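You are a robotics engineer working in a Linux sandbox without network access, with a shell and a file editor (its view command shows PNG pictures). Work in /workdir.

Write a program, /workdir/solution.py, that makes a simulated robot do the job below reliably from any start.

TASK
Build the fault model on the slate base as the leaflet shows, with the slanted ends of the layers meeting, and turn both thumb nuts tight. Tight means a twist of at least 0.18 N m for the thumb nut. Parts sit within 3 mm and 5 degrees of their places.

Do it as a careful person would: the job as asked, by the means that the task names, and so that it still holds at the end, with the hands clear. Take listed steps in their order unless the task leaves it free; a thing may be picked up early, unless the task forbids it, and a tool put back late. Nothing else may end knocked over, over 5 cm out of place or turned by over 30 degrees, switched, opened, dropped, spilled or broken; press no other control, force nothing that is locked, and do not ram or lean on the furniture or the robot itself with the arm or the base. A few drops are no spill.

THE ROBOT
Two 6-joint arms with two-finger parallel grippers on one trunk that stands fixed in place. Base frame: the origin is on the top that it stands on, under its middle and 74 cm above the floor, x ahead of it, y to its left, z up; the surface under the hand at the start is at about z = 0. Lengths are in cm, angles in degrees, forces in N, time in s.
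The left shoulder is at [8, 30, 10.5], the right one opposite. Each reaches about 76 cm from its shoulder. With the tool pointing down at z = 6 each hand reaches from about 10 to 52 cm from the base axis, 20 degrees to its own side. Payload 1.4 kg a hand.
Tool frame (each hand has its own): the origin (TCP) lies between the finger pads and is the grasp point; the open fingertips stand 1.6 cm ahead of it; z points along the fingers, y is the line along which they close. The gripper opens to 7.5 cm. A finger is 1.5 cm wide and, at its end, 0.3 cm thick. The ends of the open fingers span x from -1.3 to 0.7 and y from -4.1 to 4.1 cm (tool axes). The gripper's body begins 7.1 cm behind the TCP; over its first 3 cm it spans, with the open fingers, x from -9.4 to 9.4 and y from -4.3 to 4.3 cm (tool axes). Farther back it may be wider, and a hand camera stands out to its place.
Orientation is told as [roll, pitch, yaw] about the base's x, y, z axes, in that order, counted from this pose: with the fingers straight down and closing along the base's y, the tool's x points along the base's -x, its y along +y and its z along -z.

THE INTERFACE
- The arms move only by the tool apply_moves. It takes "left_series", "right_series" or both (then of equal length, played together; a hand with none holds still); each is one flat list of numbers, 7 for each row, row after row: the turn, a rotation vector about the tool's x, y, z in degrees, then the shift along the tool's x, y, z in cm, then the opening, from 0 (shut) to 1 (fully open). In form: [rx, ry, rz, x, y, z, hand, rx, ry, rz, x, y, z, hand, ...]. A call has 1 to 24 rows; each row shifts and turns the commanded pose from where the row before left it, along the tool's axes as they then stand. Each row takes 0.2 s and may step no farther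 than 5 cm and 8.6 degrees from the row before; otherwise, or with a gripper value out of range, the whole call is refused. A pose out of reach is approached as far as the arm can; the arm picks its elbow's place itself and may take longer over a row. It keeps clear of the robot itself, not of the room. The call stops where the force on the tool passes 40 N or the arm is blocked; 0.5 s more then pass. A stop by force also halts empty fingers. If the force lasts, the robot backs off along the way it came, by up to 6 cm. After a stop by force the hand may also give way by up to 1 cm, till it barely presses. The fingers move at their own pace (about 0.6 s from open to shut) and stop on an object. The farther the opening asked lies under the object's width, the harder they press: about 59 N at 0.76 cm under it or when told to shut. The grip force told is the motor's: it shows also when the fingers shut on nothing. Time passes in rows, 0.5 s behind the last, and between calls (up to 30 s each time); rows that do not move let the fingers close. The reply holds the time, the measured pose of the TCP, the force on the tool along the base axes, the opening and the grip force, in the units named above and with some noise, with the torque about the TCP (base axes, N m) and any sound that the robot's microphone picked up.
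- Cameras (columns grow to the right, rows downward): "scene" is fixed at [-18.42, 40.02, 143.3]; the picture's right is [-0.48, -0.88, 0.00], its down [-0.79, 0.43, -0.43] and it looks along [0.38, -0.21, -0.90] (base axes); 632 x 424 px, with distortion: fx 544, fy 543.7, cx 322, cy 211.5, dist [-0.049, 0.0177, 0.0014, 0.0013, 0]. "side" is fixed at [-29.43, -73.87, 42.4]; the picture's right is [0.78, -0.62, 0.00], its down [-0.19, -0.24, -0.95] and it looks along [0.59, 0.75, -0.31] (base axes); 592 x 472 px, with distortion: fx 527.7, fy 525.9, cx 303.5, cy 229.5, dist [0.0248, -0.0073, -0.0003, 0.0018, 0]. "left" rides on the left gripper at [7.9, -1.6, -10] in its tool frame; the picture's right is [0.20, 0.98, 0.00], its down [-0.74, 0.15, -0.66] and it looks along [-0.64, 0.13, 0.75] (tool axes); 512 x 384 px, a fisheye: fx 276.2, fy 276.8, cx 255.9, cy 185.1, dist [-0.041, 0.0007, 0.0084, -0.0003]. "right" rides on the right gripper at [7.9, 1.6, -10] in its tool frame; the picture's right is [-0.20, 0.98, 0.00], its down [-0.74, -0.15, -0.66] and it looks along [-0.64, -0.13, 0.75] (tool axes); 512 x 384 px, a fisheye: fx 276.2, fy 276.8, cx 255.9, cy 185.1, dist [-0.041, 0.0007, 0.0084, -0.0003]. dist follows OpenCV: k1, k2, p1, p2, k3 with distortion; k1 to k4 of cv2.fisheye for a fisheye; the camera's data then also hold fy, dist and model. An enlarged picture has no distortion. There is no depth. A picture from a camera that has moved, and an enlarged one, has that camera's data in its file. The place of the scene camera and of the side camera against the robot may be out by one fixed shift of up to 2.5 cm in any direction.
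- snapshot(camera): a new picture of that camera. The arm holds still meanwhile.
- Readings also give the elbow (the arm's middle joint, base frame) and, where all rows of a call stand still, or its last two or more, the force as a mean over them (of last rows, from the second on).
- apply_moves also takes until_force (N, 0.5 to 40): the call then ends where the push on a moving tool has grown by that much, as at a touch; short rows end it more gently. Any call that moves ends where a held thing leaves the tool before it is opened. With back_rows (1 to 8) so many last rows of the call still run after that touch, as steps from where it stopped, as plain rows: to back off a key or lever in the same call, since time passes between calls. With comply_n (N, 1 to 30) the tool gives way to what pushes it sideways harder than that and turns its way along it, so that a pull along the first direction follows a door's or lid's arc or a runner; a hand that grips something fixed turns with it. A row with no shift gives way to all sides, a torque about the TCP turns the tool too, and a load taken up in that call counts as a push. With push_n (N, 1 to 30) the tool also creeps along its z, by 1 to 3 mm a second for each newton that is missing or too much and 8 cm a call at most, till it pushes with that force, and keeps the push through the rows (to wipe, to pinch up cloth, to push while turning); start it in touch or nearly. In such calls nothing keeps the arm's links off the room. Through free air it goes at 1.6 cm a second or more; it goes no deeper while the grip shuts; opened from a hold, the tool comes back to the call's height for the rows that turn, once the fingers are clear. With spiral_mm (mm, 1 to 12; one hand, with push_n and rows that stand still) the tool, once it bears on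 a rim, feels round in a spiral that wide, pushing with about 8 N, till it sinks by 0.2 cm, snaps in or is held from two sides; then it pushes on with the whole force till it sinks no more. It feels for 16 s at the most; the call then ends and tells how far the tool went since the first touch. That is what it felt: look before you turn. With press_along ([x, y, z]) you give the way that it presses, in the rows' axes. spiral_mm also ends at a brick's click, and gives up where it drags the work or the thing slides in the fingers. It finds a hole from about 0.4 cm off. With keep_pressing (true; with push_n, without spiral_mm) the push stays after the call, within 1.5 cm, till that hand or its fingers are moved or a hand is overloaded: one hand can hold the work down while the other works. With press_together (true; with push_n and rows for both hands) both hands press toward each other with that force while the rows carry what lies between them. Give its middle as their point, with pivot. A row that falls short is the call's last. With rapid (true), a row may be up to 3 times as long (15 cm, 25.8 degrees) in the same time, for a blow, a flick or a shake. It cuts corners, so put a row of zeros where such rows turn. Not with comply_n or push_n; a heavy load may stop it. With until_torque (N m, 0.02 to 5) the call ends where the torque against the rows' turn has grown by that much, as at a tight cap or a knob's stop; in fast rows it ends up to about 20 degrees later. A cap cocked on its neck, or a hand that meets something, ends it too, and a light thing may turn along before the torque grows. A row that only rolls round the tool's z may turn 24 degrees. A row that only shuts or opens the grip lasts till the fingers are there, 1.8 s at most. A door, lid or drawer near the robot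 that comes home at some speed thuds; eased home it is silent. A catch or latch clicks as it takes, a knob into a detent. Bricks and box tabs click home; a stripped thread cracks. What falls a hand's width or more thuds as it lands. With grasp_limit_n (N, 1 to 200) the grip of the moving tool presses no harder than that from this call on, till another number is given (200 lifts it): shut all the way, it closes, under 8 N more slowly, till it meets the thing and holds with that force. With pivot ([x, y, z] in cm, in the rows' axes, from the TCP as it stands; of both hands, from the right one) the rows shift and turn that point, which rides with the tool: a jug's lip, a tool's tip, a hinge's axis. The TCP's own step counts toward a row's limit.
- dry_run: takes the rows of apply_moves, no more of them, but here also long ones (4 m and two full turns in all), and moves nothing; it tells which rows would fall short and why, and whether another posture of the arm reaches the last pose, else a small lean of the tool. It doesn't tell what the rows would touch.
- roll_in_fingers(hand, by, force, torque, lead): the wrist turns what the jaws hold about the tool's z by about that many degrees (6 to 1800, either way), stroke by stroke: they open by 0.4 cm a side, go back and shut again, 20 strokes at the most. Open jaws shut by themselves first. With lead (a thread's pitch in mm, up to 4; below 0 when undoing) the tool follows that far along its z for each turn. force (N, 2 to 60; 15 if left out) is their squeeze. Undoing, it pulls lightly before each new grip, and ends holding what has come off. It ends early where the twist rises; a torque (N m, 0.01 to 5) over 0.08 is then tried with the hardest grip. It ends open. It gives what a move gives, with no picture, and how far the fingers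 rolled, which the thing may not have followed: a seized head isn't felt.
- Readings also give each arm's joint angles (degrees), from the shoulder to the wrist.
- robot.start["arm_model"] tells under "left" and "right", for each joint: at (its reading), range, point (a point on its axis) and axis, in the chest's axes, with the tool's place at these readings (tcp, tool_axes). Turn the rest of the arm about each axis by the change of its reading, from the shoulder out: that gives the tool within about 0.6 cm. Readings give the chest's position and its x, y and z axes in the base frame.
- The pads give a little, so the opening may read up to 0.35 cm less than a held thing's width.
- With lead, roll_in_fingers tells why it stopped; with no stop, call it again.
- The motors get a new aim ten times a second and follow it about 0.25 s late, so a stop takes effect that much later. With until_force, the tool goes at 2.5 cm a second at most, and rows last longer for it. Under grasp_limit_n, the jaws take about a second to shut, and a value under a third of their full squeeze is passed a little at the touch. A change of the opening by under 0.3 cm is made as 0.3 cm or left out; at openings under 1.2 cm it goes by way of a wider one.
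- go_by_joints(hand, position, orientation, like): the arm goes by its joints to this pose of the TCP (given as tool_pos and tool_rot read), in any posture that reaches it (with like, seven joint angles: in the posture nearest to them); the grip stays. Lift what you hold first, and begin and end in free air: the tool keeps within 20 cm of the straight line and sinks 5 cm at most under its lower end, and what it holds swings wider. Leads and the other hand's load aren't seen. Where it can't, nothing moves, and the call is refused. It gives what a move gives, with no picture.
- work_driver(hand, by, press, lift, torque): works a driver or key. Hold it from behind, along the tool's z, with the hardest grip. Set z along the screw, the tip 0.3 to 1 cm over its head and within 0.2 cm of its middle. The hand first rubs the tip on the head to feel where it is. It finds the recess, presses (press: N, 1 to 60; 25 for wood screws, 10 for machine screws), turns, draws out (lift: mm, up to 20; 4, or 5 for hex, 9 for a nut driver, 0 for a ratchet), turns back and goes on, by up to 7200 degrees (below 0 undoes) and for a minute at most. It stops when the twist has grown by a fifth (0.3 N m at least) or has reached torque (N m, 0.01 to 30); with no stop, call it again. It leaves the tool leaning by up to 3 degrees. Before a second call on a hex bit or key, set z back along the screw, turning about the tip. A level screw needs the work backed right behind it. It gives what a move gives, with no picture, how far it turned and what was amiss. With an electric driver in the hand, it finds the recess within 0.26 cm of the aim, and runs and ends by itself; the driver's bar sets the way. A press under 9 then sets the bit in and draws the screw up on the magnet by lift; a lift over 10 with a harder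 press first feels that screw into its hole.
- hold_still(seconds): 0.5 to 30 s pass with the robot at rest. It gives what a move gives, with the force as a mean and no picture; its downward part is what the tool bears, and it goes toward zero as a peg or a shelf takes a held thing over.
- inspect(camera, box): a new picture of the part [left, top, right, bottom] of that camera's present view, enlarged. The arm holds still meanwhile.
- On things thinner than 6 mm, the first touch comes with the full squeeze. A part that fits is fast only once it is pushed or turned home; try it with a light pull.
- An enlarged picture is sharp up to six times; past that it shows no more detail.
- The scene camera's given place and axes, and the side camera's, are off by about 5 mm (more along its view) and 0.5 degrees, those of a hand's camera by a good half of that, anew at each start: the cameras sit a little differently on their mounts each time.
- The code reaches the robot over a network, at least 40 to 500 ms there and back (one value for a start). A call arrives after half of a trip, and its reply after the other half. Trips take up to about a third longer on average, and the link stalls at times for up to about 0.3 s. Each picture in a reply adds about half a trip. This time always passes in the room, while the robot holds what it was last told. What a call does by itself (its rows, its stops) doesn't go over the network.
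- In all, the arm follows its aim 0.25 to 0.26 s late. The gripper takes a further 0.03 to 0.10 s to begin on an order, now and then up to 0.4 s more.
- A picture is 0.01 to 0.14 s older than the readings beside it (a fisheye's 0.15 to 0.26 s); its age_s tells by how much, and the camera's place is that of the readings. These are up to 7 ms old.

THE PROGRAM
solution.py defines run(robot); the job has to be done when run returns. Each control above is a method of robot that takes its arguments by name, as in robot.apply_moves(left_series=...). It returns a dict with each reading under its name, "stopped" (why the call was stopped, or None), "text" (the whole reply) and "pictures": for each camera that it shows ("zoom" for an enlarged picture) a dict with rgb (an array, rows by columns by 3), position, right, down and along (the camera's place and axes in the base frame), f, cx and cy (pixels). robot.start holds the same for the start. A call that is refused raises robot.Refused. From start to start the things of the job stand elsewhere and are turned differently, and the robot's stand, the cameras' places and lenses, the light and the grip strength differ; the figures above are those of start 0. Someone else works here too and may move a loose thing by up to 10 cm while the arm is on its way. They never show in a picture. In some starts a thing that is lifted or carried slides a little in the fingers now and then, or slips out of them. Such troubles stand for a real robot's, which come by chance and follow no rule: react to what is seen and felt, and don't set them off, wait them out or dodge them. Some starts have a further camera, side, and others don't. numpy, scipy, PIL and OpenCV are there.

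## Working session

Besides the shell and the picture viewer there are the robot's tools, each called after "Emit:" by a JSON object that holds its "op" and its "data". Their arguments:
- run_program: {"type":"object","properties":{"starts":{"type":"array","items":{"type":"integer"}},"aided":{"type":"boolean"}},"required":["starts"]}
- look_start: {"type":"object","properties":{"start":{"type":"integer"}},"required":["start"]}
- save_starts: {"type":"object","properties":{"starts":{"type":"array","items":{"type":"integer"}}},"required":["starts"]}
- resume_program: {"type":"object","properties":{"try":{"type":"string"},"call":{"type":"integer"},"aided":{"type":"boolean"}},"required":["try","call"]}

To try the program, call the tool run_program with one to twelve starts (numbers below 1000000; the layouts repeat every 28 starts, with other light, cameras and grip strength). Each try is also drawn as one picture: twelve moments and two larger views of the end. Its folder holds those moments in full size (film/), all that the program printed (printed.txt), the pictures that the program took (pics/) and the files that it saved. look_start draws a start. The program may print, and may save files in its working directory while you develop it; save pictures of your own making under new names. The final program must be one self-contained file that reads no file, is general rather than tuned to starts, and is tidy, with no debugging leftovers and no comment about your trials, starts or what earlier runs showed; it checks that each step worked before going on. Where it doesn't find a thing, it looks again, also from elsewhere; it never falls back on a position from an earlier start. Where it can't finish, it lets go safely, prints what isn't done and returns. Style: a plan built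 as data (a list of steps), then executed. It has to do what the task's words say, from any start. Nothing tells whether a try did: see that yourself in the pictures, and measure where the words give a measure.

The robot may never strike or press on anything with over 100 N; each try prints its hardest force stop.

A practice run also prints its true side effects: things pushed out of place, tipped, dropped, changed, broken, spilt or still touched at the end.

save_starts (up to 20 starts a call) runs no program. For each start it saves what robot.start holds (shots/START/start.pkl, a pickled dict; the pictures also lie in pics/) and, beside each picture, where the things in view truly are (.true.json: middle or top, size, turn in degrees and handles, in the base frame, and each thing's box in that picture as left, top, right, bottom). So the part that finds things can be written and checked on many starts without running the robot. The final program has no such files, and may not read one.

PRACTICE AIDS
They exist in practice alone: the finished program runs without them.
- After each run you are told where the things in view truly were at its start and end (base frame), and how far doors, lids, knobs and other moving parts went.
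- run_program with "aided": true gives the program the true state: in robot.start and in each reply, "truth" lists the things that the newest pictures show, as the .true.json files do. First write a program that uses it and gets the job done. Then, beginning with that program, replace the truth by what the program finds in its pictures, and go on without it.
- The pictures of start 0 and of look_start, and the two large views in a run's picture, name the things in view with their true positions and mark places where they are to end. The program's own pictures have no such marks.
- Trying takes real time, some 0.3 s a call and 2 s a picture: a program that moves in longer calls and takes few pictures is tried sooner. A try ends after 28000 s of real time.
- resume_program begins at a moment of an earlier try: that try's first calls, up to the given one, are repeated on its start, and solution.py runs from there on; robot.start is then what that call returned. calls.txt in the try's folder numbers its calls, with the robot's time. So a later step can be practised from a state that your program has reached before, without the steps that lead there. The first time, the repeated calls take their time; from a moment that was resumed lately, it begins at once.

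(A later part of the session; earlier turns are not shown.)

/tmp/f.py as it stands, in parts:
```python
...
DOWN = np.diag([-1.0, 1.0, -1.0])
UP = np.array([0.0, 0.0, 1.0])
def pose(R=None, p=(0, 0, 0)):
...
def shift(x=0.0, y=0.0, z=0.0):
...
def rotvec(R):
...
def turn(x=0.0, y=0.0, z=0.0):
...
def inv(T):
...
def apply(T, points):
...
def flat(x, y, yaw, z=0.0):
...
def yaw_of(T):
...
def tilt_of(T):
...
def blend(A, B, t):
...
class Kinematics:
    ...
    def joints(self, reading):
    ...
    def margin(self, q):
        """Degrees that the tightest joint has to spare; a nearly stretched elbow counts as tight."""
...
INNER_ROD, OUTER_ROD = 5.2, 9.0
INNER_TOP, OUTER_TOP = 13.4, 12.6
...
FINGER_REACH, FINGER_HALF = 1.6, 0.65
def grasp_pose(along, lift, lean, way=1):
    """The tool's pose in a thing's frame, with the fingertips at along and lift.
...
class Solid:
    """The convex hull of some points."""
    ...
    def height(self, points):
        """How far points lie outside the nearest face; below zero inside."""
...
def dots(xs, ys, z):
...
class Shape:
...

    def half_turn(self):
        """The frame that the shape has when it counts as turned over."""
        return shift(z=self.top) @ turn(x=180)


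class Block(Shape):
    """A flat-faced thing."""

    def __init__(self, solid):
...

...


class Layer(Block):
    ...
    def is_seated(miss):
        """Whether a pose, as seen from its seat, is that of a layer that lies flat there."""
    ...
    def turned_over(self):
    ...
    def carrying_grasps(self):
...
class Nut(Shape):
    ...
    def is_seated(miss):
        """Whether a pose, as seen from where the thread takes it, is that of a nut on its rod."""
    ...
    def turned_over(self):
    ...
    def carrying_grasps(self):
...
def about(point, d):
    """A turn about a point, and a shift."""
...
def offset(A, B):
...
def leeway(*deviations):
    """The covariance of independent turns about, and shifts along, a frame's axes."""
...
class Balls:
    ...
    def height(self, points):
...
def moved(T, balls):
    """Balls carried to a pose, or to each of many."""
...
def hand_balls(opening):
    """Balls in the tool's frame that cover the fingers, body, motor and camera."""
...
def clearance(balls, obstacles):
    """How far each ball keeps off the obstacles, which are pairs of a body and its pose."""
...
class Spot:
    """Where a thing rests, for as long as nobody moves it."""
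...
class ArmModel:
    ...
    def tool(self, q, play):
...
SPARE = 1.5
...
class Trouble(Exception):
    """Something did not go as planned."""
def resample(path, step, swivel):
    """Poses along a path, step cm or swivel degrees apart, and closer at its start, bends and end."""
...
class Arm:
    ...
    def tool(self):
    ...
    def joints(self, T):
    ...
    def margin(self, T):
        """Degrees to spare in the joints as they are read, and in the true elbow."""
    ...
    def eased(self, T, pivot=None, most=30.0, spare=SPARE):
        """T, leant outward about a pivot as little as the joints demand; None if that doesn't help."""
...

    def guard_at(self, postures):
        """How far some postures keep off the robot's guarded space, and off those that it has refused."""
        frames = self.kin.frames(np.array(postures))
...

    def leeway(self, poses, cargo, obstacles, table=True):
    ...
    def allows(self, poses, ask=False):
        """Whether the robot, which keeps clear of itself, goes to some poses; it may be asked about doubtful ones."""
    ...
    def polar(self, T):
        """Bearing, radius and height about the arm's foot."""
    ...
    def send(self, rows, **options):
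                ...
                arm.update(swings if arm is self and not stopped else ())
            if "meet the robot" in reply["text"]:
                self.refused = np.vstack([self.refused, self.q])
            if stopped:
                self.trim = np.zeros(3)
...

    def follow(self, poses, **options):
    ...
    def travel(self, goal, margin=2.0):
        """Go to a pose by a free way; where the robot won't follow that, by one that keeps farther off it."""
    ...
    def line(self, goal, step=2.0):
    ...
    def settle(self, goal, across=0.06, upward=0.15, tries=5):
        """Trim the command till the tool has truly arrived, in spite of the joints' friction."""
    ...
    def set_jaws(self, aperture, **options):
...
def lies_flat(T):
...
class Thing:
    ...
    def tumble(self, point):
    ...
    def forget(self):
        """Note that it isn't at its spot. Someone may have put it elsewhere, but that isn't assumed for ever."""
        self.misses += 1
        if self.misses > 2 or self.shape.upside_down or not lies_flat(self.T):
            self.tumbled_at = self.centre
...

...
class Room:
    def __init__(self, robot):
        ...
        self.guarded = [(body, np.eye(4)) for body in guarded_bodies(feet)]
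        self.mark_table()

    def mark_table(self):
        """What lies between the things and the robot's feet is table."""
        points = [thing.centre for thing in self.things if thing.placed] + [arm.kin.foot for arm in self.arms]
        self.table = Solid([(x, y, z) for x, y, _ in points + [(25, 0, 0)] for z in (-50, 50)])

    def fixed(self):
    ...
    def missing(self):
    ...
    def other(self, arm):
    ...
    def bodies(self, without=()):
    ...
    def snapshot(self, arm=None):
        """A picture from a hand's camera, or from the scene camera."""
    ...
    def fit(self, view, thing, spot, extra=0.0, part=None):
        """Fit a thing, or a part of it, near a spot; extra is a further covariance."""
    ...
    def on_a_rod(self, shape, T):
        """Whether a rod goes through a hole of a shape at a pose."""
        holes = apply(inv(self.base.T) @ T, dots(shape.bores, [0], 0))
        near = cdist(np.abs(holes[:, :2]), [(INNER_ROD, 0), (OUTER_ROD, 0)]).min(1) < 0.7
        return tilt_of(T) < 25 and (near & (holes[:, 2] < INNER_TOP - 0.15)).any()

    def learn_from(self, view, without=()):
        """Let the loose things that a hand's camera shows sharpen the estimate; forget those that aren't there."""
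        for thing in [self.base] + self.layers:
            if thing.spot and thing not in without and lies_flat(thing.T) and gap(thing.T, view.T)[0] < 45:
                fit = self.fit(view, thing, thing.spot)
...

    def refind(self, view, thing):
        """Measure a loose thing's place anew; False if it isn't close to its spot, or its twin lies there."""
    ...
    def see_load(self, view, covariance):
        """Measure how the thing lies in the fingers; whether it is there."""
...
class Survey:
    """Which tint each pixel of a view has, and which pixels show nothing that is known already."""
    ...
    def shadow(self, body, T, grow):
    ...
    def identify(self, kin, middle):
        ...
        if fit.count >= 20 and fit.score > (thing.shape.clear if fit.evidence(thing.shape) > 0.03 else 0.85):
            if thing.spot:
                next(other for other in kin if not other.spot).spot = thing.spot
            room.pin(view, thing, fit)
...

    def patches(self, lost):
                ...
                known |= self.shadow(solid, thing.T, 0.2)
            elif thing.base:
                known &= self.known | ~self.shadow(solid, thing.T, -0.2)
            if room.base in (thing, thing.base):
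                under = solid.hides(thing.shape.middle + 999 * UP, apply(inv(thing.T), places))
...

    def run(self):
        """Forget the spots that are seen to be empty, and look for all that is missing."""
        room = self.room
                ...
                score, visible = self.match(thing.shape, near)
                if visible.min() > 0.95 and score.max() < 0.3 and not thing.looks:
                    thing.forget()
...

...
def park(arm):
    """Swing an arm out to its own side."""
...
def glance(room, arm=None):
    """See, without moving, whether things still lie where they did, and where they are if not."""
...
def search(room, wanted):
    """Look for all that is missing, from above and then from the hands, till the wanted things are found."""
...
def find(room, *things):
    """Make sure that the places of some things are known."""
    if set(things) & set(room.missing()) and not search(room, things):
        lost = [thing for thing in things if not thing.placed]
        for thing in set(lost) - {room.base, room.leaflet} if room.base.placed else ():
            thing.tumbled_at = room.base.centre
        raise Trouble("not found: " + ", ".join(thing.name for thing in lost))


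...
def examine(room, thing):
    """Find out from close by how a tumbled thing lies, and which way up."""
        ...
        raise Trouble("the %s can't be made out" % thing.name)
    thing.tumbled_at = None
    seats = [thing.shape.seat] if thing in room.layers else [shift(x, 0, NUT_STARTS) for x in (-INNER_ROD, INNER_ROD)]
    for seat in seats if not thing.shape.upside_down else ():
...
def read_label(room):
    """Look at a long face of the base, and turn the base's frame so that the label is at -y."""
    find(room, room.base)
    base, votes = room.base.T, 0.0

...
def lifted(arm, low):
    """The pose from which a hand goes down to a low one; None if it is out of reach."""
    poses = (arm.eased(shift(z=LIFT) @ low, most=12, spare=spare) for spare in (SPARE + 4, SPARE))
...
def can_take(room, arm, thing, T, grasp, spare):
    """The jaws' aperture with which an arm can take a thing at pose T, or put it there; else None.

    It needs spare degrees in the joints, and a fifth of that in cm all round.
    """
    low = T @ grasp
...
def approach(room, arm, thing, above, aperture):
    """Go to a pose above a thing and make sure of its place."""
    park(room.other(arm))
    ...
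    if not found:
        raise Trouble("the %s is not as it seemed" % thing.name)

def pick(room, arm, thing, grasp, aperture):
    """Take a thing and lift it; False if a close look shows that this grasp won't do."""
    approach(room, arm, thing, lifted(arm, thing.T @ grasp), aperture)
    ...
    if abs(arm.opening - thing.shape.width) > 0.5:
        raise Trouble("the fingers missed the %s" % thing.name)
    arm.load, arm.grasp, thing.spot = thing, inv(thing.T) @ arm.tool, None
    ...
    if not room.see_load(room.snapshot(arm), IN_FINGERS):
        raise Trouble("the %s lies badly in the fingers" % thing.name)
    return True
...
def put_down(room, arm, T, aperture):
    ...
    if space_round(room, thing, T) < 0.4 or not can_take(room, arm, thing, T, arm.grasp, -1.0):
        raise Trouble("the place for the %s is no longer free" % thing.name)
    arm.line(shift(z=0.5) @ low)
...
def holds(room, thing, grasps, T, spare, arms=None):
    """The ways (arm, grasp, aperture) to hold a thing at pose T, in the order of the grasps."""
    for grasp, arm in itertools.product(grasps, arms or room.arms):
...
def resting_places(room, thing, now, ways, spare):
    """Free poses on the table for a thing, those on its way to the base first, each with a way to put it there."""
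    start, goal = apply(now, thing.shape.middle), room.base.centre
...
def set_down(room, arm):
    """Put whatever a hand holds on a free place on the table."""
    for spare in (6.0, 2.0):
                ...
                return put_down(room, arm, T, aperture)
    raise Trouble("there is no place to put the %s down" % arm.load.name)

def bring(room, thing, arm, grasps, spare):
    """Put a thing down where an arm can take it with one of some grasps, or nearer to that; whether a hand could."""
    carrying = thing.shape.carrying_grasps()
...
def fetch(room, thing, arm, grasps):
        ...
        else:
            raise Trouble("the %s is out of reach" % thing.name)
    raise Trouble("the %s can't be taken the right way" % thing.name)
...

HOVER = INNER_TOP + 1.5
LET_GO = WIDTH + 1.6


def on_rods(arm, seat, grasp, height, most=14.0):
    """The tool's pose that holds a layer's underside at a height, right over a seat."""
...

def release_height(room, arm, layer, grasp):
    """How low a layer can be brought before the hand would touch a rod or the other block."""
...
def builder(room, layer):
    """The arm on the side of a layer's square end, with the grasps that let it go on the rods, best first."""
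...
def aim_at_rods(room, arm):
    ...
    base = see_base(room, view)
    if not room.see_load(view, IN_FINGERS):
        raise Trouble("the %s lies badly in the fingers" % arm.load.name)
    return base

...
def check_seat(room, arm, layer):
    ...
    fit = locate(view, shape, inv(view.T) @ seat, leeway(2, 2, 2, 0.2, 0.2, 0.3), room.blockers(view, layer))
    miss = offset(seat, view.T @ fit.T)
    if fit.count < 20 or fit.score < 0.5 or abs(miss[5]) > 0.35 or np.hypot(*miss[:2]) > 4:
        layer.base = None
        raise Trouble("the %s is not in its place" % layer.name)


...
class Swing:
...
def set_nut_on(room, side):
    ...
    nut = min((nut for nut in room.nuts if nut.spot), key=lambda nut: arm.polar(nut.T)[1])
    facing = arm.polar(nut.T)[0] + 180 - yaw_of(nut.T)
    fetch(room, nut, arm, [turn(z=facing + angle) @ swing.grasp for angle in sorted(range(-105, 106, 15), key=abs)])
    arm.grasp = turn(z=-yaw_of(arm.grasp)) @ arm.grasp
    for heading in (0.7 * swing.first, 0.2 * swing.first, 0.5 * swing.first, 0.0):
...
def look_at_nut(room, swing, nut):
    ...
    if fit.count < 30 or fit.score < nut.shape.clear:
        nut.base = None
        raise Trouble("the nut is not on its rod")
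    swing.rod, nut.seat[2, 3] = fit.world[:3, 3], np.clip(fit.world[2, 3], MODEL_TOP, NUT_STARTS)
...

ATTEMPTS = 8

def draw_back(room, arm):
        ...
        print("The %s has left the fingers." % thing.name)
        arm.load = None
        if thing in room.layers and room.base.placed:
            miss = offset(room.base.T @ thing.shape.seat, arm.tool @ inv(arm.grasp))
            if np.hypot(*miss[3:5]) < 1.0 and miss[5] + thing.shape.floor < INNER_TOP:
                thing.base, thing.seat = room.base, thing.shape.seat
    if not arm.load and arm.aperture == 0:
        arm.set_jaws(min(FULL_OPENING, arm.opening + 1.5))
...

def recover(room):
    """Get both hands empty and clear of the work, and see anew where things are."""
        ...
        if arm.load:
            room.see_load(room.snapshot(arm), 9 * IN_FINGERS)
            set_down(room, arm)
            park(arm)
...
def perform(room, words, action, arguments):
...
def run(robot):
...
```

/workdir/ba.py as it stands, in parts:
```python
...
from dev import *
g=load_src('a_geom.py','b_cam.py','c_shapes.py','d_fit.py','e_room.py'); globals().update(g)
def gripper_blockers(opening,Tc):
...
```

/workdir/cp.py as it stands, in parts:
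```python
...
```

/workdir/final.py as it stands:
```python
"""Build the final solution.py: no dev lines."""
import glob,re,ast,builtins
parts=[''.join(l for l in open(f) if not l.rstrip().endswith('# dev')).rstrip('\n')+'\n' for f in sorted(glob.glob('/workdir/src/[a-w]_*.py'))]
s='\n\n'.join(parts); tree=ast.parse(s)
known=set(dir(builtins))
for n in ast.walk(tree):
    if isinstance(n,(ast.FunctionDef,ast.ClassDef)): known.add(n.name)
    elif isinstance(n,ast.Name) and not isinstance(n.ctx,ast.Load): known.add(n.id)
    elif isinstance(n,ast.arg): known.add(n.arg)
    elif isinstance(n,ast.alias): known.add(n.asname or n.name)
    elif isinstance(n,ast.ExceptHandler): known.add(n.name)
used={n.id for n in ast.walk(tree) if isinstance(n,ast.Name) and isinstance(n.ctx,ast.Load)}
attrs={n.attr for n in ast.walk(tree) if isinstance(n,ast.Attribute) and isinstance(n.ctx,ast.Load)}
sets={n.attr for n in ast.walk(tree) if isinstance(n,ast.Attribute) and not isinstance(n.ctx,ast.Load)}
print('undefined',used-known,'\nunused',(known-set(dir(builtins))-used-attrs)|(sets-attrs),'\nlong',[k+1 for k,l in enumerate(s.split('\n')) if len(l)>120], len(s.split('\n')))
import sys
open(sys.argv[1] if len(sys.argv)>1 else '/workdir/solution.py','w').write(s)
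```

```bash
cd /workdir && cat > src/j_skills.py <<'E'
# ---------------------------------------------------------------- taking and putting down

LIFT = 4.5
HOVER = INNER_TOP + 1.5
IN_FINGERS = leeway(1.5, 3, 1.5, 0.4, 0.2, 0.3)
DRAG_DEPTH, DRAG_LAG = 0.5, 1.5


def raised(T, height):
    """A tool's pose, moved upward as steeply as it can go between its own fingers."""
    way = UP - T[2, 1] * T[:3, 1]
    return shift(*way * height / np.linalg.norm(way)) @ T


def lifted(arm, low):
    """The pose from which a hand goes down to a low one; None if it is out of reach."""
    poses = (arm.eased(raised(low, LIFT), most=12, spare=spare) for spare in (SPARE + 4, SPARE))
    return next((T for T in poses if T is not None), None)


def on_rods(arm, seat, grasp, height, most=14.0):
    """The tool's pose that holds a thing's underside at a height, right over a seat."""
    at = shift(z=height - seat[2, 3]) @ seat
    return arm.eased(at @ grasp, at[:3, 3], most)


def way_out(room, arm, thing, T, grasp):
    """The poses by which a hand lifts a thing from pose T: level and straight off a rod, if it hangs on one."""
    if not room.on_a_rod(thing.shape, T):
        return [lifted(arm, T @ grasp)]
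    heights = np.linspace(T[2, 3] + 0.3, HOVER, 2 + int((HOVER - T[2, 3]) / 2))
    return [on_rods(arm, flat(*T[:2, 3], yaw_of(T)), grasp, height) for height in heights]


def can_take(room, arm, thing, T, grasp, spare):
    """The jaws' aperture with which an arm can take a thing at pose T, or put it there; else None.

    It needs spare degrees in the joints, and a fifth of that in cm all round.
    """
    low = T @ grasp
    high = lifted(arm, low) if abs(low[2, 1]) < 0.85 and arm.margin(low) >= SPARE + spare else None
    if high is None or any(P is None for P in way_out(room, arm, thing, T, grasp)):
        return None
    poses, obstacles = [low, blend(low, high, 0.4), high], room.fixtures + room.bodies([thing])
    for aperture in thing.shape.apertures:
        hand = hand_balls(aperture)
        if (moved(low, hand) @ (0, 0, 1, -1)).min() > 0.05 and arm.leeway(poses, hand, obstacles, False) > 0.2 * spare:
            return aperture if arm.allows(poses, spare < 3) else None
    return None


def approach(room, arm, thing, above, aperture):
    """Go to a pose above a thing and make sure of its place."""
    park(room.other(arm))
    arm.aperture = aperture
    arm.travel(above)
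    view = room.snapshot(arm)
    found = room.refind(view, thing)
    room.learn_from(view, [thing])
    if room.missing():
        Survey(room, view).run([thing] if found else [])
    if not (found and thing.spot):
        raise Trouble("the %s is not as it seemed" % thing.name)


def go_down(arm, low, press=0.0):
    """Go straight down to a pose; one where something is in the way isn't tried again."""
    try:
        arm.line(raised(low, 0.5))
        arm.settle(raised(low, 0.5), 0.22, 0.22)
        arm.line(shift(z=-press) @ low)
        if arm.tool[2, 3] > low[2, 3] + 0.6 - press:
            raise Trouble("something is in the way of the %s hand" % arm.side)
    except Trouble:
        arm.refuse(arm.joints(low))
        raise


def grip(arm, thing, grasp):
    """Shut the fingers that stand round a thing."""
    arm.settle(thing.T @ grasp, 0.25, 0.13)
    arm.set_jaws(0.0)
    if abs(arm.opening - thing.shape.width) > 0.5:
        thing.tumbled_at = thing.centre
        raise Trouble("the fingers missed the %s" % thing.name)
    arm.grasp = grasp @ shift(*(inv(thing.T @ grasp) @ arm.tool)[:3, 3] * (1, 0, 1))
    arm.load, thing.spot = thing, None


def pick(room, arm, thing, grasp, aperture):
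    """Take a thing and lift it; False if a close look shows that this grasp won't do."""
    approach(room, arm, thing, lifted(arm, thing.T @ grasp), aperture)
    aperture, T = can_take(room, arm, thing, thing.T, grasp, -0.7), thing.T
    if not aperture:
        return False
    arm.aperture = min(arm.aperture, aperture)
    arm.line(lifted(arm, T @ grasp))
    go_down(arm, T @ grasp)
    grip(arm, thing, grasp)
    for P in way_out(room, arm, thing, T, grasp):
        arm.line(P)
    check_load(room, room.snapshot(arm))
    note_grasp(arm, grasp)  # dev
    return True


def check_load(room, view):
    if not room.see_load(view, IN_FINGERS):
        raise Trouble("the %s lies badly in the fingers" % view.arm.load.name)


def space_round(room, thing, T):
    return clearance(moved(T, thing.shape.balls), room.fixtures + room.bodies([thing])).min()


def release(room, arm, T, aperture):
    """Carry the load to a pose on the table, and open the fingers."""
    thing, low = arm.load, T @ arm.grasp
    arm.travel(lifted(arm, low))
    glance(room, arm)
    if space_round(room, thing, T) < 0.4 or not can_take(room, arm, thing, T, arm.grasp, -1.0):
        raise Trouble("the place for the %s is no longer free" % thing.name)
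    go_down(arm, low, 0.1)
    arm.set_jaws(aperture)
    arm.load, thing.spot = None, Spot(room.estimate, T, 0.4, 2.0)


def put_down(room, arm, T, aperture):
    release(room, arm, T, aperture)
    arm.line(lifted(arm, T @ arm.grasp))


def holds(room, thing, grasps, T, spare, arms=None):
    """The ways (arm, grasp, aperture) to hold a thing at pose T, in the order of the grasps."""
    for grasp, arm in itertools.product(grasps, arms or room.arms):
        aperture = can_take(room, arm, thing, T, grasp, spare)
        if aperture:
            yield arm, grasp, aperture


def resting_places(room, thing, now, ways, spare):
    """Free poses on the table for a thing, those on its way to the base first, each with a way to put it there."""
    start, goal = apply(now, thing.shape.middle), room.base.centre
    grid = dots(np.arange(12, 50, 3.0), np.arange(-60, 61, 3.0), 0)
    grid = grid[room.table.height(grid) < -4]
    space = clearance(np.c_[grid + UP, np.zeros(len(grid))], room.fixtures + room.bodies([thing]))
    cost = np.linalg.norm(grid - start, axis=1) + np.linalg.norm(grid - goal, axis=1) - 5 * np.minimum(space, 8)
    for k in np.argsort(cost):
        for swivel in (0, 25, -25, 50, -50, 75, -75, 100, -100, 130, -130, 160, -160) if space[k] > 4 else ():
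            T = flat(*grid[k, :2], yaw_of(now) + swivel) @ shift(-thing.shape.middle[0])
            near = [way for way in ways if way[0].margin(T @ way[1]) > SPARE + spare]
            if near and space_round(room, thing, T) > 1.5:
                yield T, (way for arm, grasp, _ in near for way in holds(room, thing, [grasp], T, spare, [arm]))


def set_down(room, arm):
    """Put whatever a hand holds on a free place on the table."""
    for spare in (6.0, 2.0):
        for T, ways in resting_places(room, arm.load, arm.tool @ inv(arm.grasp), [(arm, arm.grasp, None)], spare):
            for _, _, aperture in ways:
                return put_down(room, arm, T, aperture)
    raise Trouble("there is no place to put the %s down" % arm.load.name)


def bring(room, thing, arm, grasps, spare):
    """Put a thing down where an arm can take it with one of some grasps, or nearer to that; whether a hand could."""
    carrying = thing.shape.carrying_grasps()
    ways = list(itertools.islice(holds(room, thing, carrying, thing.T, spare), 12))

    def final(T, room_to_spare):
        return any(holds(room, thing, grasps[:3], T, room_to_spare, [arm]))

    def halfway(T, room_to_spare):
        return abs(T[1, 3]) < 15 and T[0, 3] < 35 and any(holds(room, thing, carrying[:4], T, room_to_spare, [arm]))

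    for suits, there in ((final, 8.0), (final, 5.0), (halfway, 5.0), (halfway, 3.0)) if ways else ():
        for T, carriers in resting_places(room, thing, thing.T, ways, there - 1):
            for carrier, grasp, aperture in carriers if suits(T, there) else ():
                log("  bring", thing.name, carrier.side, suits.__name__, spare, there, thing.centre, round(yaw_of(thing.T)), "->", T[:2, 3], round(yaw_of(T)))  # dev
                if pick(room, carrier, thing, grasp, can_take(room, carrier, thing, thing.T, grasp, spare)):
                    put_down(room, carrier, T, aperture)
                return True
    return False


def slides(room, thing):
    """Level shifts that bring a thing no nearer to anything and end where a hand can take it; each with that pose."""
    shape, now, centre, others = thing.shape, thing.T, thing.centre, room.fixtures + room.bodies([thing])

    def spaces(shifts):
        balls = np.vstack([moved(shift(*d) @ now, shape.balls) for d in shifts])
        return np.array([clearance(balls, [body]).min() for body in others])

    tight, edge = np.minimum(spaces([0 * UP]) - 0.25, 0.3), max(room.table.height(centre), 0) + 2
    for distance, heading in itertools.product((6, 4, 9, 13), (90, -90, 0, 180, 45, -45, 135, -135)):
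        slide = apply(turn(z=yaw_of(now) + heading), (distance, 0, 0))
        goal = flat(*(centre + slide)[:2], yaw_of(now)) @ shift(-shape.middle[0])
        if (room.table.height(centre + slide) < edge and space_round(room, thing, goal) > 0.5
                and (spaces(np.linspace(0, slide, 3 * distance)) > tight).all()
                and any(holds(room, thing, shape.carrying_grasps(), goal, 3.0))):
            yield slide, goal


def drag(room, thing):
    """Slide a thing, with the fingertips on it, to where a hand can take it; whether there was a way to."""
    above = thing.centre + np.arange(0, 9, 0.05)[:, None] * UP
    top = above[np.argmax(thing.shape.solid.height(apply(inv(thing.T), above)) > 0), 2]
    centre, others = thing.centre * (1, 1, 0), room.fixtures + room.bodies([thing])
    hands = [shift(*centre) @ turn(z=facing) @ turn(x=sway) @ grasp_pose(0, -DRAG_DEPTH, lean)
             for sway in (0, 20, -20) for lean in (0, 20, -20, 35, 45) for facing in range(0, 360, 20)]

    def free(arm, path):
        return (min(map(arm.margin, path)) >= SPARE + 2 and arm.leeway(path, hand_balls(0.0), others, False) > 0.4
                and arm.allows(path, True))

    starts = [(arm, hand, [lifted(arm, start), start]) for hand in hands for arm in room.arms
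              for start in [shift(z=top) @ hand] if free(arm, [start])]
    for slide, goal in slides(room, thing) if starts and not room.on_a_rod(thing.shape, thing.T) else ():
        for arm, hand, path in starts:
            path = path + [shift(*t * slide + (top + t * t * (thing.shape.top - top)) * UP) @ hand
                           for t in np.linspace(0, 1, 6)[1:]]
            path.append(shift(*DRAG_LAG * slide / np.linalg.norm(slide)) @ path[-1])
            if free(arm, path + [lifted(arm, path[-1])]):
                log("  drag", thing.name, arm.side, slide, rotvec(hand[:3, :3] @ DOWN))  # dev
                approach(room, arm, thing, path[0], 0.0)
                found = thing.centre * (1, 1, 0) - centre
                if np.linalg.norm(found) < 1:
                    arm.line(arm.eased(shift(*found) @ path[1]), 1.0)
                    arm.follow(resample(shift(*found) @ path[1:], 1.0, 3.0))
                    lag = (path[-2] - arm.tool)[:2, 3] + 0.4 * slide[:2] / np.linalg.norm(slide)
                    thing.spot = Spot(room.estimate, shift(*-lag) @ goal, 1.0, 6.0)
                    arm.line(lifted(arm, shift(z=top - thing.shape.top) @ arm.tool))
                return True
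    return False


def take(room, thing, arm, grasps):
    """Get a thing into a hand with one of some grasps, or else one move nearer to that; whether it is in the hand."""
    for spare in (4.0, 2.0, 0.0):
        for _, grasp, aperture in holds(room, thing, grasps, thing.T, spare, [arm]):
            return pick(room, arm, thing, grasp, aperture)
        if bring(room, thing, arm, grasps, spare) or (spare == 2.0 and drag(room, thing)):
            return False
    thing.forget()
    raise Trouble("the %s is out of reach" % thing.name)


def turn_over(room, thing):
    """Stand a thing that lies upside down on end, swing the open hand over it, take it anew and lay it down."""
    shape, middle, aperture = thing.shape, thing.shape.middle[0], thing.shape.apertures[0]
    first, second = grasp_pose(middle + 0.45, 0.35, -41), grasp_pose(middle, 0.35, 49, -1)
    on_end = shift(middle, 0, shape.solid.corners[:, 0].max()) @ turn(y=90)
    over = shift(z=shape.top) @ turn(x=180)

    def swing(T, grasp):
        return [T @ on_end @ blend(grasp, over @ second, t) for t in np.linspace(0, 1, 16)]

    def suits(arm, T):
        return (all(can_take(room, arm, thing, T @ on_end, grasp, 6.0) for grasp in (first, over @ second))
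                and min(map(arm.margin, swing(T, first))) > SPARE + 6 and arm.allows(swing(T, first))
                and arm.leeway(swing(T, first), hand_balls(aperture), room.fixtures + room.bodies([thing]), False) > 1)

    places = ((arm, T) for arm in sorted(room.arms, key=lambda arm: arm.polar(thing.T)[1])
              for T, _ in resting_places(room, thing, thing.T, [(arm, on_end @ first, None)], 6.0) if suits(arm, T))
    arm, T = next(places, (None, None))
    if not arm:
        raise Trouble("there is no room to turn the %s over" % thing.name)
    log("  turn over", thing.name, arm.side, T[:2, 3], round(yaw_of(T)))  # dev
    if take(room, thing, arm, [first] if shape.has_ends else all_round(arm, thing, first)):
        arm.grasp = arm.grasp if shape.has_ends else turn(z=-yaw_of(arm.grasp)) @ arm.grasp
        release(room, arm, T @ on_end, aperture)
        thing.shape, thing.spot = shape.turned_over(), Spot(room.estimate, T @ on_end @ over, 0.4, 2.0)
        thing.tumbled_at = thing.centre
        arm.follow(swing(T, arm.grasp))
        grip(arm, thing, second)
        arm.line(lifted(arm, arm.tool))
        check_load(room, room.snapshot(arm))
        note_grasp(arm, second)  # dev
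        set_down(room, arm)


def all_round(arm, thing, grasp):
    """A grasp of a round thing from every side, from that of the arm first."""
    facing = arm.polar(thing.T)[0] + 180 - yaw_of(thing.T)
    return [turn(z=facing + angle) @ grasp for angle in sorted(range(-180, 180, 15), key=abs)]


def fetch(room, thing, arm, grasps):
    """Get a thing into a hand with one of some grasps, moving it or turning it over first where that is needed."""
    for _ in range(8):
        if thing.shape.upside_down:
            turn_over(room, thing)
        elif take(room, thing, arm, grasps):
            return
        find(room, thing)
        if thing.base:
            break
    raise Trouble("the %s wasn't taken" % thing.name)
E
python3 - <<'E'
from ed import *
# arm
sub('g_arm.py','''            if "meet the robot" in reply["text"]:
                self.refused = np.vstack([self.refused, self.q])
''','''            if "meet the robot" in reply["text"] or "leant on" in reply["text"]:
                self.refuse(self.q)
            if "leant on" in reply["text"]:
                raise Trouble("the %s arm touched something" % self.side)
''')
sub('g_arm.py','''    def guard_at(self, postures):
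        """How far some postures keep off the robot's guarded space, and off those that it has refused."""''','''    def refuse(self, posture):
        self.refused = np.vstack([self.refused, posture])

    def guard_at(self, postures):
        """How far some postures keep off the robot's guarded space, and off those that are refused."""''')
# room
sub('h_room.py','''        self.mark_table()

    def mark_table(self):
        """What lies between the things and the robot's feet is table."""
        points = [thing.centre for thing in self.things if thing.placed] + [arm.kin.foot for arm in self.arms]
        self.table = Solid([(x, y, z) for x, y, _ in points + [(25, 0, 0)] for z in (-50, 50)])
''','''        self.table = Solid([(x, y, z) for x, y, _ in feet + [(25, 0, 0)] for z in (-50, 50)])

    def mark_table(self):
        """What lies between the places where things were found and the robot's feet is table."""
        points = [(*thing.centre[:2], z) for thing in self.things if thing.placed for z in (-50, 50)]
        self.table = Solid([*self.table.corners, *points])
''')
sub('h_room.py','''        holes = apply(inv(self.base.T) @ T, dots(shape.bores, [0], 0))
        near = cdist(np.abs(holes[:, :2]), [(INNER_ROD, 0), (OUTER_ROD, 0)]).min(1) < 0.7
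        return tilt_of(T) < 25 and (near & (holes[:, 2] < INNER_TOP - 0.15)).any()
''','''        if lies_flat(T) or tilt_of(T) > 25:
            return False
        holes = apply(inv(self.base.T) @ T, dots(shape.bores, [0], 0))
        near = cdist(np.abs(holes[:, :2]), [(INNER_ROD, 0), (OUTER_ROD, 0)]).min(1) < 0.7
        return (near & (holes[:, 2] < INNER_TOP - 0.15)).any()
''')
sub('h_room.py','if self.misses > 2 or self.shape.upside_down or not lies_flat(self.T):','if self.misses > 2 or self.shape.upside_down or self.tumbled_at is not None:')
sub('h_room.py','if thing.spot and thing not in without and lies_flat(thing.T) and','if thing.spot and thing not in without and thing.tumbled_at is None and')
# finding
sub('i_afind.py','''            elif thing.base:
                known &= self.known | ~self.shadow(solid, thing.T, -0.2)
''','')
sub('i_afind.py','''    def run(self):
        """Forget the spots that are seen to be empty, and look for all that is missing."""''','''    def run(self, sure=()):
        """Forget the spots that are seen to be empty, unless they are sure, and look for all that is missing."""''')
sub('i_afind.py','''            if thing.spot:
                near = np.array''','''            if thing.spot and thing.tumbled_at is None and thing not in sure:
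                near = np.array''')
sub('i_afind.py',' and not thing.looks:',':')
sub('i_afind.py','''    """Make sure that the places of some things are known."""
    if set(things) & set(room.missing()) and not search(room, things):
        lost = [thing for thing in things if not thing.placed]
        for thing in set(lost) - {room.base, room.leaflet} if room.base.placed else ():
            thing.tumbled_at = room.base.centre
        raise Trouble("not found: " + ", ".join(thing.name for thing in lost))
''','''    """Make sure that it is known where some things are, and how they lie."""
    if set(things) & set(room.missing()) and not search(room, things):
        lost = [thing for thing in things if not thing.placed]
        for thing in set(lost) - {room.base, room.leaflet}:
            if thing.tumbled_at is None and room.base.placed:
                thing.tumbled_at = room.base.centre
        raise Trouble("not found: " + ", ".join(thing.name for thing in lost))
    for thing in things:
        if thing.spot and thing.tumbled_at is not None:
            examine(room, thing)
''')
sub('i_afind.py','''    thing.tumbled_at = None
    note_lie''','''    thing.tumbled_at = None if lies_flat(thing.T) else thing.centre
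    note_lie''')
# layers
sub('k_layers.py','HOVER = INNER_TOP + 1.5\n','')
between('k_layers.py','def on_rods(','def release_height','')
sub('k_layers.py','''    if not room.see_load(view, IN_FINGERS):
        raise Trouble("the %s lies badly in the fingers" % arm.load.name)
''','''    check_load(room, view)
''')
sub('k_layers.py','''    miss = offset(seat, view.T @ fit.T)
    log("   seat", miss, round(fit.score, 2), fit.count)  # dev
    if fit.count < 20 or fit.score < 0.5 or abs(miss[5]) > 0.35 or np.hypot(*miss[:2]) > 4:
        layer.base = None
''','''    log("   seat", offset(seat, view.T @ fit.T), round(fit.score, 2), fit.count)  # dev
    if fit.count < 20 or fit.score < 0.5 or not shape.is_seated(inv(seat) @ view.T @ fit.T):
        layer.tumble(layer.centre)
''')
# nuts
sub('l_nuts.py','''    if not room.see_load(view, IN_FINGERS):
        raise Trouble("the nut lies badly in the fingers")
''','''    check_load(room, view)
''')
sub('l_nuts.py','''    facing = arm.polar(nut.T)[0] + 180 - yaw_of(nut.T)
    fetch(room, nut, arm, [turn(z=facing + angle) @ swing.grasp for angle in sorted(range(-105, 106, 15), key=abs)])
''','''    fetch(room, nut, arm, all_round(arm, nut, swing.grasp))
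''')
sub('l_nuts.py','''        nut.base = None
''','''        nut.tumble(nut.centre)
''')
sub('l_nuts.py','''    find(room, room.base)
''','''    find(room, room.base, *(nut for nut in room.nuts if nut.tumbled_at is not None))
''')
# plan
sub('m_plan.py','''        arm.load = None
        if thing in room.layers and room.base.placed:
            miss = offset(room.base.T @ thing.shape.seat, arm.tool @ inv(arm.grasp))
            if np.hypot(*miss[3:5]) < 1.0 and miss[5] + thing.shape.floor < INNER_TOP:
''','''        arm.load = None
        thing.tumble(arm.tool[:3, 3])
        if thing in room.layers and room.base.placed and not thing.shape.upside_down:
            miss = offset(room.base.T @ thing.shape.seat, arm.tool @ inv(arm.grasp))
            if np.hypot(*miss[3:5]) < 1.0 and abs(miss[2]) < 8 and miss[5] + thing.shape.floor < INNER_TOP:
''')
sub('m_plan.py','''            room.see_load(room.snapshot(arm), 9 * IN_FINGERS)
''','''            refind_load(room, arm)
''')
sub('m_plan.py','''def recover(room):''','''def refind_load(room, arm):
    """Measure how a thing lies in the fingers, though it may have slid or turned in them."""
    view, grasp = room.snapshot(arm), arm.grasp
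    for angle in (0, 15, -15, 30, -30, 45, -45, 0):
        arm.grasp = grasp @ about(FINGER_REACH * UP, (0, angle, 0, 0, 0, 0))
        if room.see_load(view, 9 * IN_FINGERS):
            return


def recover(room):''')
sub('m_plan.py','ATTEMPTS = 8','ATTEMPTS = 12')
E
python3 final.py /tmp/f.py; (timeout 570 python3 plan_test.py $(seq 0 13) > /tmp/p1.txt 2>&1 & timeout 570 python3 plan_test.py $(seq 14 27) > /tmp/p2.txt 2>&1; wait); cat /tmp/p1.txt /tmp/p2.txt
```

```text
undefined set() 
unused {None, '_', 'half_turn'} 
long [313, 385, 387, 722, 1009, 1206, 1270, 1426, 1450, 1523, 1559, 1578, 1651, 1678, 2301, 2397] 2611
0 22 50.5 2031 []
1 23 40.5 2117 []
2 24 60.8 2242 []
3 21 56.5 2172 []
4 25 55.0 2287 []
5 24 63.9 2266 []
6 22 54.1 2246 []
7 24 43.7 2280 []
8 23 63.6 2248 []
9 25 54.5 2179 []
14 25 49.0 2338 []
15 22 48.3 2170 []
16 22 77.9 2155 []
17 25 68.7 2438 []
18 25 85.2 2388 []
19 20 38.1 2100 []
20 22 50.8 2215 []
21 23 56.0 2115 []
22 22 53.2 2068 []
23 22 41.6 2173 []
```

```bash
cd /workdir && python3 - <<'E'
from ed import *
between('c_shapes.py','''
    def half_turn(self):''','\n\nclass Block','')
sub('j_skills.py','''        thing.tumbled_at = thing.centre
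        raise Trouble("the fingers missed''','''        thing.tumble(thing.centre)
        raise Trouble("the fingers missed''')
open('src/x_res.py','w').write('''import glob,re
def run(robot):
    t=robot.start['time_s']; found=[]
    for f in glob.glob('/workdir/runs/%s_*/log.txt'%RUN):
        for m in re.finditer(r'saved (room\\d+.pkl) t (\\S+)',open(f).read()):
            if abs(float(m[2])-t)<0.3: found.append(f[:-7]+m[1])
    room=min((load_room(robot,f) for f in found),key=lambda r:sum(np.abs(np.array(r.reading[s+'_tool_pos'])-robot.start[s+'_tool_pos']).sum() for s in ('left','right')))
    thing=next((a.load for a in room.arms if a.load),None)
    if not thing:
        thing=next(t for t in room.layers+room.nuts if not t.base and not t.spot) if RUN=='030' else next(t for t in room.layers+room.nuts if not t.base)
        if RUN=='030': thing.tumble(room.base.centre)
    log('CASE',found,thing.name,true_of(room,thing))
    def get(room):
        if not DEV.get('first'): DEV['first']=1; recover(room)
        find(room,room.base,thing)
        if thing.base: log('seated'); return
        if thing in room.layers: arm,grasps=builder(room,thing)
        else: sw=Swing(room,1); arm,grasps=sw.arm,all_round(sw.arm,thing,sw.grasp)
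        fetch(room,thing,arm,grasps); set_down(room,arm); park(arm); log('GOT',true_of(room,thing))
    builtins.print(perform(room,'get',get,()))
ATTEMPTS=4
RUN='030'
''')
E
sed -n 88,102p src/c_shapes.py; ./build.sh x_dev.py x_res.py && python3 final.py /tmp/f.py | head -2; for c in "108 12" "108 23" "108 31" "111 18" "111 22" "113 20" "115 10" "115 24" "116 15" "116 18" "116 30" "120 6" "120 10" "120 14" "131 6" "131 10"; do python3 cp.py 030_start$c; done
```

```text
    return np.array([(x, y, z) for x in xs for y in ys], float)


def border(x0, x1, y, z):
    """Points round a level rectangle."""
    return np.vstack([dots(np.linspace(x0 + 1, x1 - 1, 6), (-y, y), z), dots((x0, x1), np.linspace(1 - y, y - 1, 4), z)])


class Shape:
    """How a thing is searched for.

    By colour: it has tints, and points inside and around its face; it needs a share of bare table around it and
    a share of itself in sight; pitch, headings and ways_round are the poses to try.
    By its edges: marks gives points on them; clear is the share of them that a good fit finds; those at an x
    below telling tell it from its likes.
undefined set() 
unused {None, '_'} 
030_start108 12 ['320 570.9 s hold_still']
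030_start108 23 ['692 1218.7 s hold_still']
030_start108 31 ['1153 2144.0 s hold_still']
030_start111 18 ['618 920.2 s hold_still']
030_start111 22 ['771 1116.8 s hold_still']
030_start113 20 ['654 1048.2 s hold_still']
030_start115 10 ['269 436.8 s hold_still']
030_start115 24 ['1295 2125.6 s hold_still']
030_start116 15 ['437 720.8 s hold_still']
030_start116 18 ['562 928.7 s hold_still']
030_start116 30 ['1253 2066.4 s hold_still']
030_start120 6 ['149 227.3 s hold_still']
030_start120 10 ['487 666.6 s hold_still']
030_start120 14 ['585 800.0 s hold_still']
030_start131 6 ['97 151.3 s hold_still']
030_start131 10 ['418 551.5 s hold_still']
```

Emit:
{"op": "resume_program", "data": {"try": "030_start108", "call": 320, "aided": true}}

```text
start 108: the program ran to its end; ended at 1046 s after 212 calls; force stops 0; side effects: none; picture: runs/032_start108/film.png
truly, at the start (base frame, cm): slate base middle [37.1, 5.5, 6.7], turned -95.0 degrees; pink layer middle [46.1, 28.3, 1.2], turned -83.0 degrees; red layer middle [14.4, -0.9, 0.8], turned 93.0 degrees; black layer middle [58.6, 46.2, 0.7], turned -126.0 degrees; blue layer middle [27.0, -19.1, 0.8], turned -55.0 degrees; cream layer middle [18.4, 52.7, 1.0], turned 7.0 degrees; green layer middle [14.6, -15.3, 0.7], turned 15.0 degrees; red layer middle [19.1, -36.3, 0.8], turned -149.0 degrees; black layer middle [38.4, 38.7, 0.7], turned -91.0 degrees; blue layer middle [32.0, -39.9, 0.8], turned 142.0 degrees; cream layer middle [20.8, 15.7, 1.0], turned -141.0 degrees; yellow layer middle [42.0, -26.8, 1.2], turned -111.0 degrees; green layer middle [26.5, 33.8, 0.7], turned -115.0 degrees; thumb nut middle [47.9, 13.5, 0.7], turned 88.0 degrees; thumb nut middle [25.1, 3.5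, 0.7], turned 180.0 degrees; leaflet middle [62.7, -0.2, 13.3], turned -94.0 degrees
truly, at the end (base frame, cm): slate base middle [37.1, 5.5, 6.7], turned -95.0 degrees; pink layer middle [37.5, 9.6, 3.4], turned -95.0 degrees; red layer middle [37.6, 10.3, 5.4], turned -95.0 degrees; black layer middle [37.6, 10.5, 6.9], turned -95.0 degrees; blue layer middle [37.6, 10.8, 8.3], turned -95.0 degrees; cream layer middle [30.0, -14.9, 1.0], turned -84.0 degrees; green layer middle [14.6, -15.3, 0.7], turned 15.0 degrees; red layer middle [19.1, -36.3, 0.8], turned -149.0 degrees; black layer middle [38.4, 38.7, 0.7], turned -91.0 degrees; blue layer middle [32.0, -39.9, 0.8], turned 142.0 degrees; cream layer middle [20.8, 15.7, 1.0], turned -141.0 degrees; yellow layer middle [42.0, -26.8, 1.2], turned -111.0 degrees; green layer middle [26.5, 33.8, 0.7], turned -115.0 degrees; thumb nut middle [47.9, 13.5, 0.7], turned 88.0 degrees; thumb nut middle [25.1, 3.5, 0.7], turned 180.0 degrees
True
```

Emit:
{"op": "resume_program", "data": {"try": "030_start115", "call": 269, "aided": true}}

```text
start 115: the program ran to its end; ended at 787 s after 143 calls; force stops 0; side effects: none; picture: runs/033_start115/film.png
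truly, at the start (base frame, cm): slate base middle [36.4, 7.2, 6.7], turned 91.0 degrees; pink layer middle [51.6, 40.2, 1.2], turned 170.0 degrees; red layer middle [24.9, -39.1, 0.8], turned 119.0 degrees; black layer middle [33.6, 36.7, 0.7], turned 164.0 degrees; blue layer middle [22.1, 1.5, 0.8], turned -24.0 degrees; cream layer middle [15.1, 52.5, 1.0], turned -61.0 degrees; green layer middle [43.5, -26.9, 0.7], turned -77.0 degrees; red layer middle [20.5, -11.6, 0.8], turned 107.0 degrees; black layer middle [36.4, 57.4, 0.7], turned -109.0 degrees; blue layer middle [42.8, -13.5, 0.8], turned 85.0 degrees; cream layer middle [47.3, 8.4, 1.0], turned 81.0 degrees; yellow layer middle [34.5, -17.3, 1.2], turned -82.0 degrees; green layer middle [7.9, 13.2, 0.7], turned -24.0 degrees; thumb nut middle [26.1, 24.8, 0.7], turned -134.0 degrees; thumb nut middle [21.9, -20.1, 0.7], turned -20.0 degrees; leaflet middle [61.9, 7.8, 13.3], turned -90.0 degrees
truly, at the end (base frame, cm): slate base middle [36.4, 7.2, 6.7], turned 91.0 degrees; pink layer middle [36.5, 3.2, 3.4], turned 90.0 degrees; red layer middle [36.4, 2.6, 5.4], turned 90.0 degrees; black layer middle [36.4, 2.1, 6.9], turned 91.0 degrees; blue layer middle [20.9, 3.0, 0.8], turned 40.0 degrees; cream layer middle [15.1, 52.5, 1.0], turned -61.0 degrees; green layer middle [43.5, -26.9, 0.7], turned -77.0 degrees; red layer middle [20.5, -11.6, 0.8], turned 107.0 degrees; black layer middle [36.4, 57.4, 0.7], turned -109.0 degrees; blue layer middle [42.8, -13.5, 0.8], turned 85.0 degrees; cream layer middle [47.3, 8.4, 1.0], turned 81.0 degrees; yellow layer middle [34.1, -19.2, 1.2], turned -81.0 degrees; green layer middle [7.9, 13.2, 0.7], turned -24.0 degrees; thumb nut middle [26.1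, 24.8, 0.7], turned -134.0 degrees; thumb nut middle [21.9, -20.1, 0.7], turned -20.0 degrees
True
```

```bash
cd /workdir && for r in 032_start108 033_start115; do echo "---- $r"; grep -v "      fit\|      twin" runs/$r/log.txt | cut -c1-200; done
```

```text
---- 032_start108
CASE ['/workdir/runs/030_start108/room12.pkl'] left cream layer [([51.4, 23.3, 1.0], -77.0, 180)]
== get 0 570.9 real 496
PRINT The left cream layer has left the fingers.
    make out left cream layer [51.1 24.6  1. ] 1.24/0.92U 1.15/0.87 [51.56 23.36  0.78] 0
   missing []
    make out left cream layer [51.5  23.34  1.  ] 1.07/0.86U 0.96/0.81 [51.74 23.05  0.58] 5
    make out left cream layer [51.47 23.24  1.  ] 1.10/0.72 0.96/0.69U [49.81 22.27  5.25] 49
    make out left cream layer [49.81 22.27  5.25] 1.15/0.75 1.11/0.76U [45.4  25.92  9.34] 50
    make out left cream layer [45.4  25.92  9.34] -0.41/0.58U -0.52/0.72 [52.24 17.96  8.67] 51
    make out left cream layer [45.4  25.92  9.34] 0.29/0.50 0.16/0.50U [47.32 26.7  11.53] 68
  lies left cream layer [45.4  25.92  9.34] 9 50  true [([51.4, 23.3, 1.0], -77.0, 180)]
  drag left cream layer left [5.93 0.9  0.  ] [  -0.   -0. -120.]
    make out left cream layer [51.1 21.8  1. ] 1.30/0.98U 1.00/0.81 [51.57 23.21  1.  ] 0
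PRINT Trouble with the step to get: the left cream layer is not as it seemed
TROUBLE 662.9 the left cream layer is not as it seemed
saved room01.pkl t 672.8
== get 1 672.8 real 628
   missing []
    make out left cream layer [51.57 23.21  1.  ] 1.04/0.85U 0.95/0.81 [51.77 23.12  0.59] 5
    make out left cream layer [51.57 23.21  1.  ] -1.39/0.80 -1.44/0.78U [51.53 23.81  0.31] 56
    make out left cream layer [51.57 23.21  1.  ] 1.09/0.86U 0.98/0.78 [51.5  23.29  0.87] 5
    make out left cream layer [51.4  23.33  1.  ] 1.17/0.97U 0.99/0.76 [51.6  23.26  0.94] 0
  lies left cream layer [51.57 23.34  1.  ] 102 0 upside down true [([51.4, 23.3, 1.0], -77.0, 180)]
  turn over left cream layer left [21.45 44.76] 152
  bring left cream layer left final 4.0 8.0 [51.57 23.34  1.  ] 102 -> [18.07 39.51] -98
   in hand [ 0.2  -0.45  0.02 -0.   -0.04 -0.26] opening 4.54
  turn over left cream layer right [ 29.85 -14.51] -73
  bring left cream layer left final 4.0 8.0 [18. 39.  1.] -98 -> [12.34  2.62] 132
   in hand [ 0.21 -0.28 -0.75 -0.06 -0.04  0.04] opening 4.54
  turn over left cream layer left [20.81 45.47] -68
  bring left cream layer right final 4.0 8.0 [12.  3.  1.] 132 -> [ 35.49 -15.02] 2
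   in hand [-0.2  -0.11  0.14  0.03  0.05  0.16] opening 4.54
  turn over left cream layer right [ 33.34 -15.38] 132
  bring left cream layer right final 4.0 8.0 [ 36. -15.   1.] 2 -> [ 32.89 -15.5 ] 77
   in hand [ 0.3   0.26  0.02 -0.    0.04  0.01] opening 4.52
  turn over left cream layer right [ 33.31 -15.4 ] 127
   in hand [ 0.09 -0.64  0.03  0.05  0.05 -0.28] opening 4.54
   in hand [ 0.73  2.95  0.56 -0.17  0.09 -0.08] opening 4.54
    make out left cream layer [ 30. -15.   1.] 1.17/0.91 0.89/0.76U [ 30.03 -14.96   0.97] 0
  lies left cream layer [ 30.02 -14.97   1.  ] 96 0  true [([30.1, -15.1, 1.0], -84.0, 0)]
   in hand [ 0.49 -0.15 -0.27 -0.12 -0.03  0.03] opening 4.54
GOT [([30.0, -14.9, 1.0], -84.0, 0)]
---- 033_start115
CASE ['/workdir/runs/030_start115/room10.pkl'] left blue layer [([33.4, -8.3, 2.1], -9.0, 39)]
== get 0 436.8 real 397
PRINT The left blue layer has left the fingers.
    make out left blue layer [32.2 -8.3  0.8] 1.24/0.90 0.92/0.83U [33.44 -8.16  2.03] 39
   missing []
    make out left blue layer [33.44 -8.16  2.03] 0.96/0.74 0.83/0.75U [33.07 -9.85  6.12] 46
    make out left blue layer [33.44 -8.16  2.03] 1.22/0.94 1.11/0.83U [33.49 -8.09  2.01] 39
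    make out left blue layer [33.49 -8.09  2.01] 1.23/0.91 1.03/0.80U [33.35 -8.3   2.  ] 39
  lies left blue layer [33.35 -8.3   2.  ] 171 39  true [([33.4, -8.3, 2.1], -9.0, 39)]
PRINT Trouble with the step to get: the left blue layer is out of reach
TROUBLE 493.2 the left blue layer is out of reach
saved room01.pkl t 499.8
== get 1 499.8 real 464
    make out left blue layer [35.  -9.   0.8] 1.27/0.91 0.94/0.83U [33.44 -8.18  1.98] 39
   missing []
    make out left blue layer [33.44 -8.18  1.98] 1.22/0.92 1.10/0.86U [33.47 -8.04  1.99] 39
    make out left blue layer [33.47 -8.04  1.99] 1.11/0.75 0.84/0.75U [34.28 -9.99  6.07] 46
  lies left blue layer [33.47 -8.04  1.99] 171 39  true [([33.4, -8.3, 2.1], -9.0, 39)]
PRINT Trouble with the step to get: the left blue layer is out of reach
TROUBLE 537.8 the left blue layer is out of reach
saved room02.pkl t 545.2
== get 2 545.2 real 525
    make out left blue layer [29.4 -8.3  0.8] 1.27/0.90 0.94/0.83U [33.44 -8.16  2.01] 39
   missing []
    make out left blue layer [33.44 -8.16  2.01] 0.85/0.75U 0.82/0.59 [35.6  -7.84  3.72] 45
    make out left blue layer [33.44 -8.16  2.01] 1.22/0.93 1.12/0.84U [33.48 -8.07  2.03] 39
    make out left blue layer [33.48 -8.07  2.03] 1.23/0.91 1.03/0.80U [33.43 -8.27  2.  ] 39
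  lies left blue layer [33.43 -8.27  2.  ] 171 39  true [([33.4, -8.3, 2.1], -9.0, 39)]
PRINT Trouble with the step to get: the left blue layer is out of reach
TROUBLE 599.4 the left blue layer is out of reach
saved room03.pkl t 606.4
== get 3 606.4 real 602
    make out left blue layer [32.2 -4.8 11.8] 1.28/0.91 0.97/0.84U [33.44 -8.22  1.91] 39
   missing []
    make out left blue layer [33.44 -8.22  1.91] 1.22/0.92 1.08/0.85U [33.51 -8.1   1.99] 39
    make out left blue layer [33.51 -8.1   1.99] 0.94/0.77U 0.85/0.77 [35.56 -7.04  2.88] 46
    make out left blue layer [33.51 -8.1   1.99] 1.22/0.91 0.98/0.83U [33.4  -8.26  2.03] 39
  lies left blue layer [33.4  -8.26  2.03] 171 39  true [([33.4, -8.3, 2.1], -9.0, 39)]
  bring left blue layer right final 2.0 8.0 [33.4  -8.26  2.03] 171 -> [21.1   3.09] -139
   in hand [-0.35 -0.51 -0.02 -0.05 -0.06  0.01] opening 4.51
    make out left blue layer [21.   3.   0.8] 1.16/0.87 0.98/0.79U [21.    3.06  0.78] 1
    make out left blue layer [21.    3.05  0.8 ] 1.29/0.94 0.95/0.80U [21.13  3.02  0.79] 0
  lies left blue layer [21.13  3.02  0.8 ] -139 0  true [([21.1, 2.9, 0.8], 40.0, 0)]
   in hand [ 0.19  0.18  0.14  0.1  -0.02 -0.06] opening 4.55
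GOT [([20.9, 3.0, 0.8], 40.0, 0)]
```

```bash
cd /workdir && cat tl.py; grep -B1 "make out" runs/032_start108/log.txt | grep "      fit" | awk '{print $2}' | xargs;  grep -B1 "make out" runs/033_start115/log.txt | grep "      fit" | awk '{print $2}' | xargs; python3 tl.py 032_start108 $(grep -B1 "make out" runs/032_start108/log.txt | grep "      fit" | awk '{print $2}' | xargs)
```

```text
import cv2,numpy as np,sys
# tl.py run n n n ... 
ims=[];r=None
for a in sys.argv[1:]:
    if '_' in a: r=a
    else: ims.append(cv2.resize(cv2.imread('/workdir/runs/%s/fit_%03d.jpg'%(r,int(a))),(600,450),interpolation=cv2.INTER_AREA))
if len(ims)%2: ims.append(ims[0]*0)
cv2.imwrite('/tmp/a.png',np.vstack([np.hstack(ims[k:k+2]) for k in range(0,len(ims),2)]))
1 2 3 4 5 6 8 9 10 11 12 30
1 2 3 4 5 6 7 8 9 10 11 12 13 14 15 19 20
```

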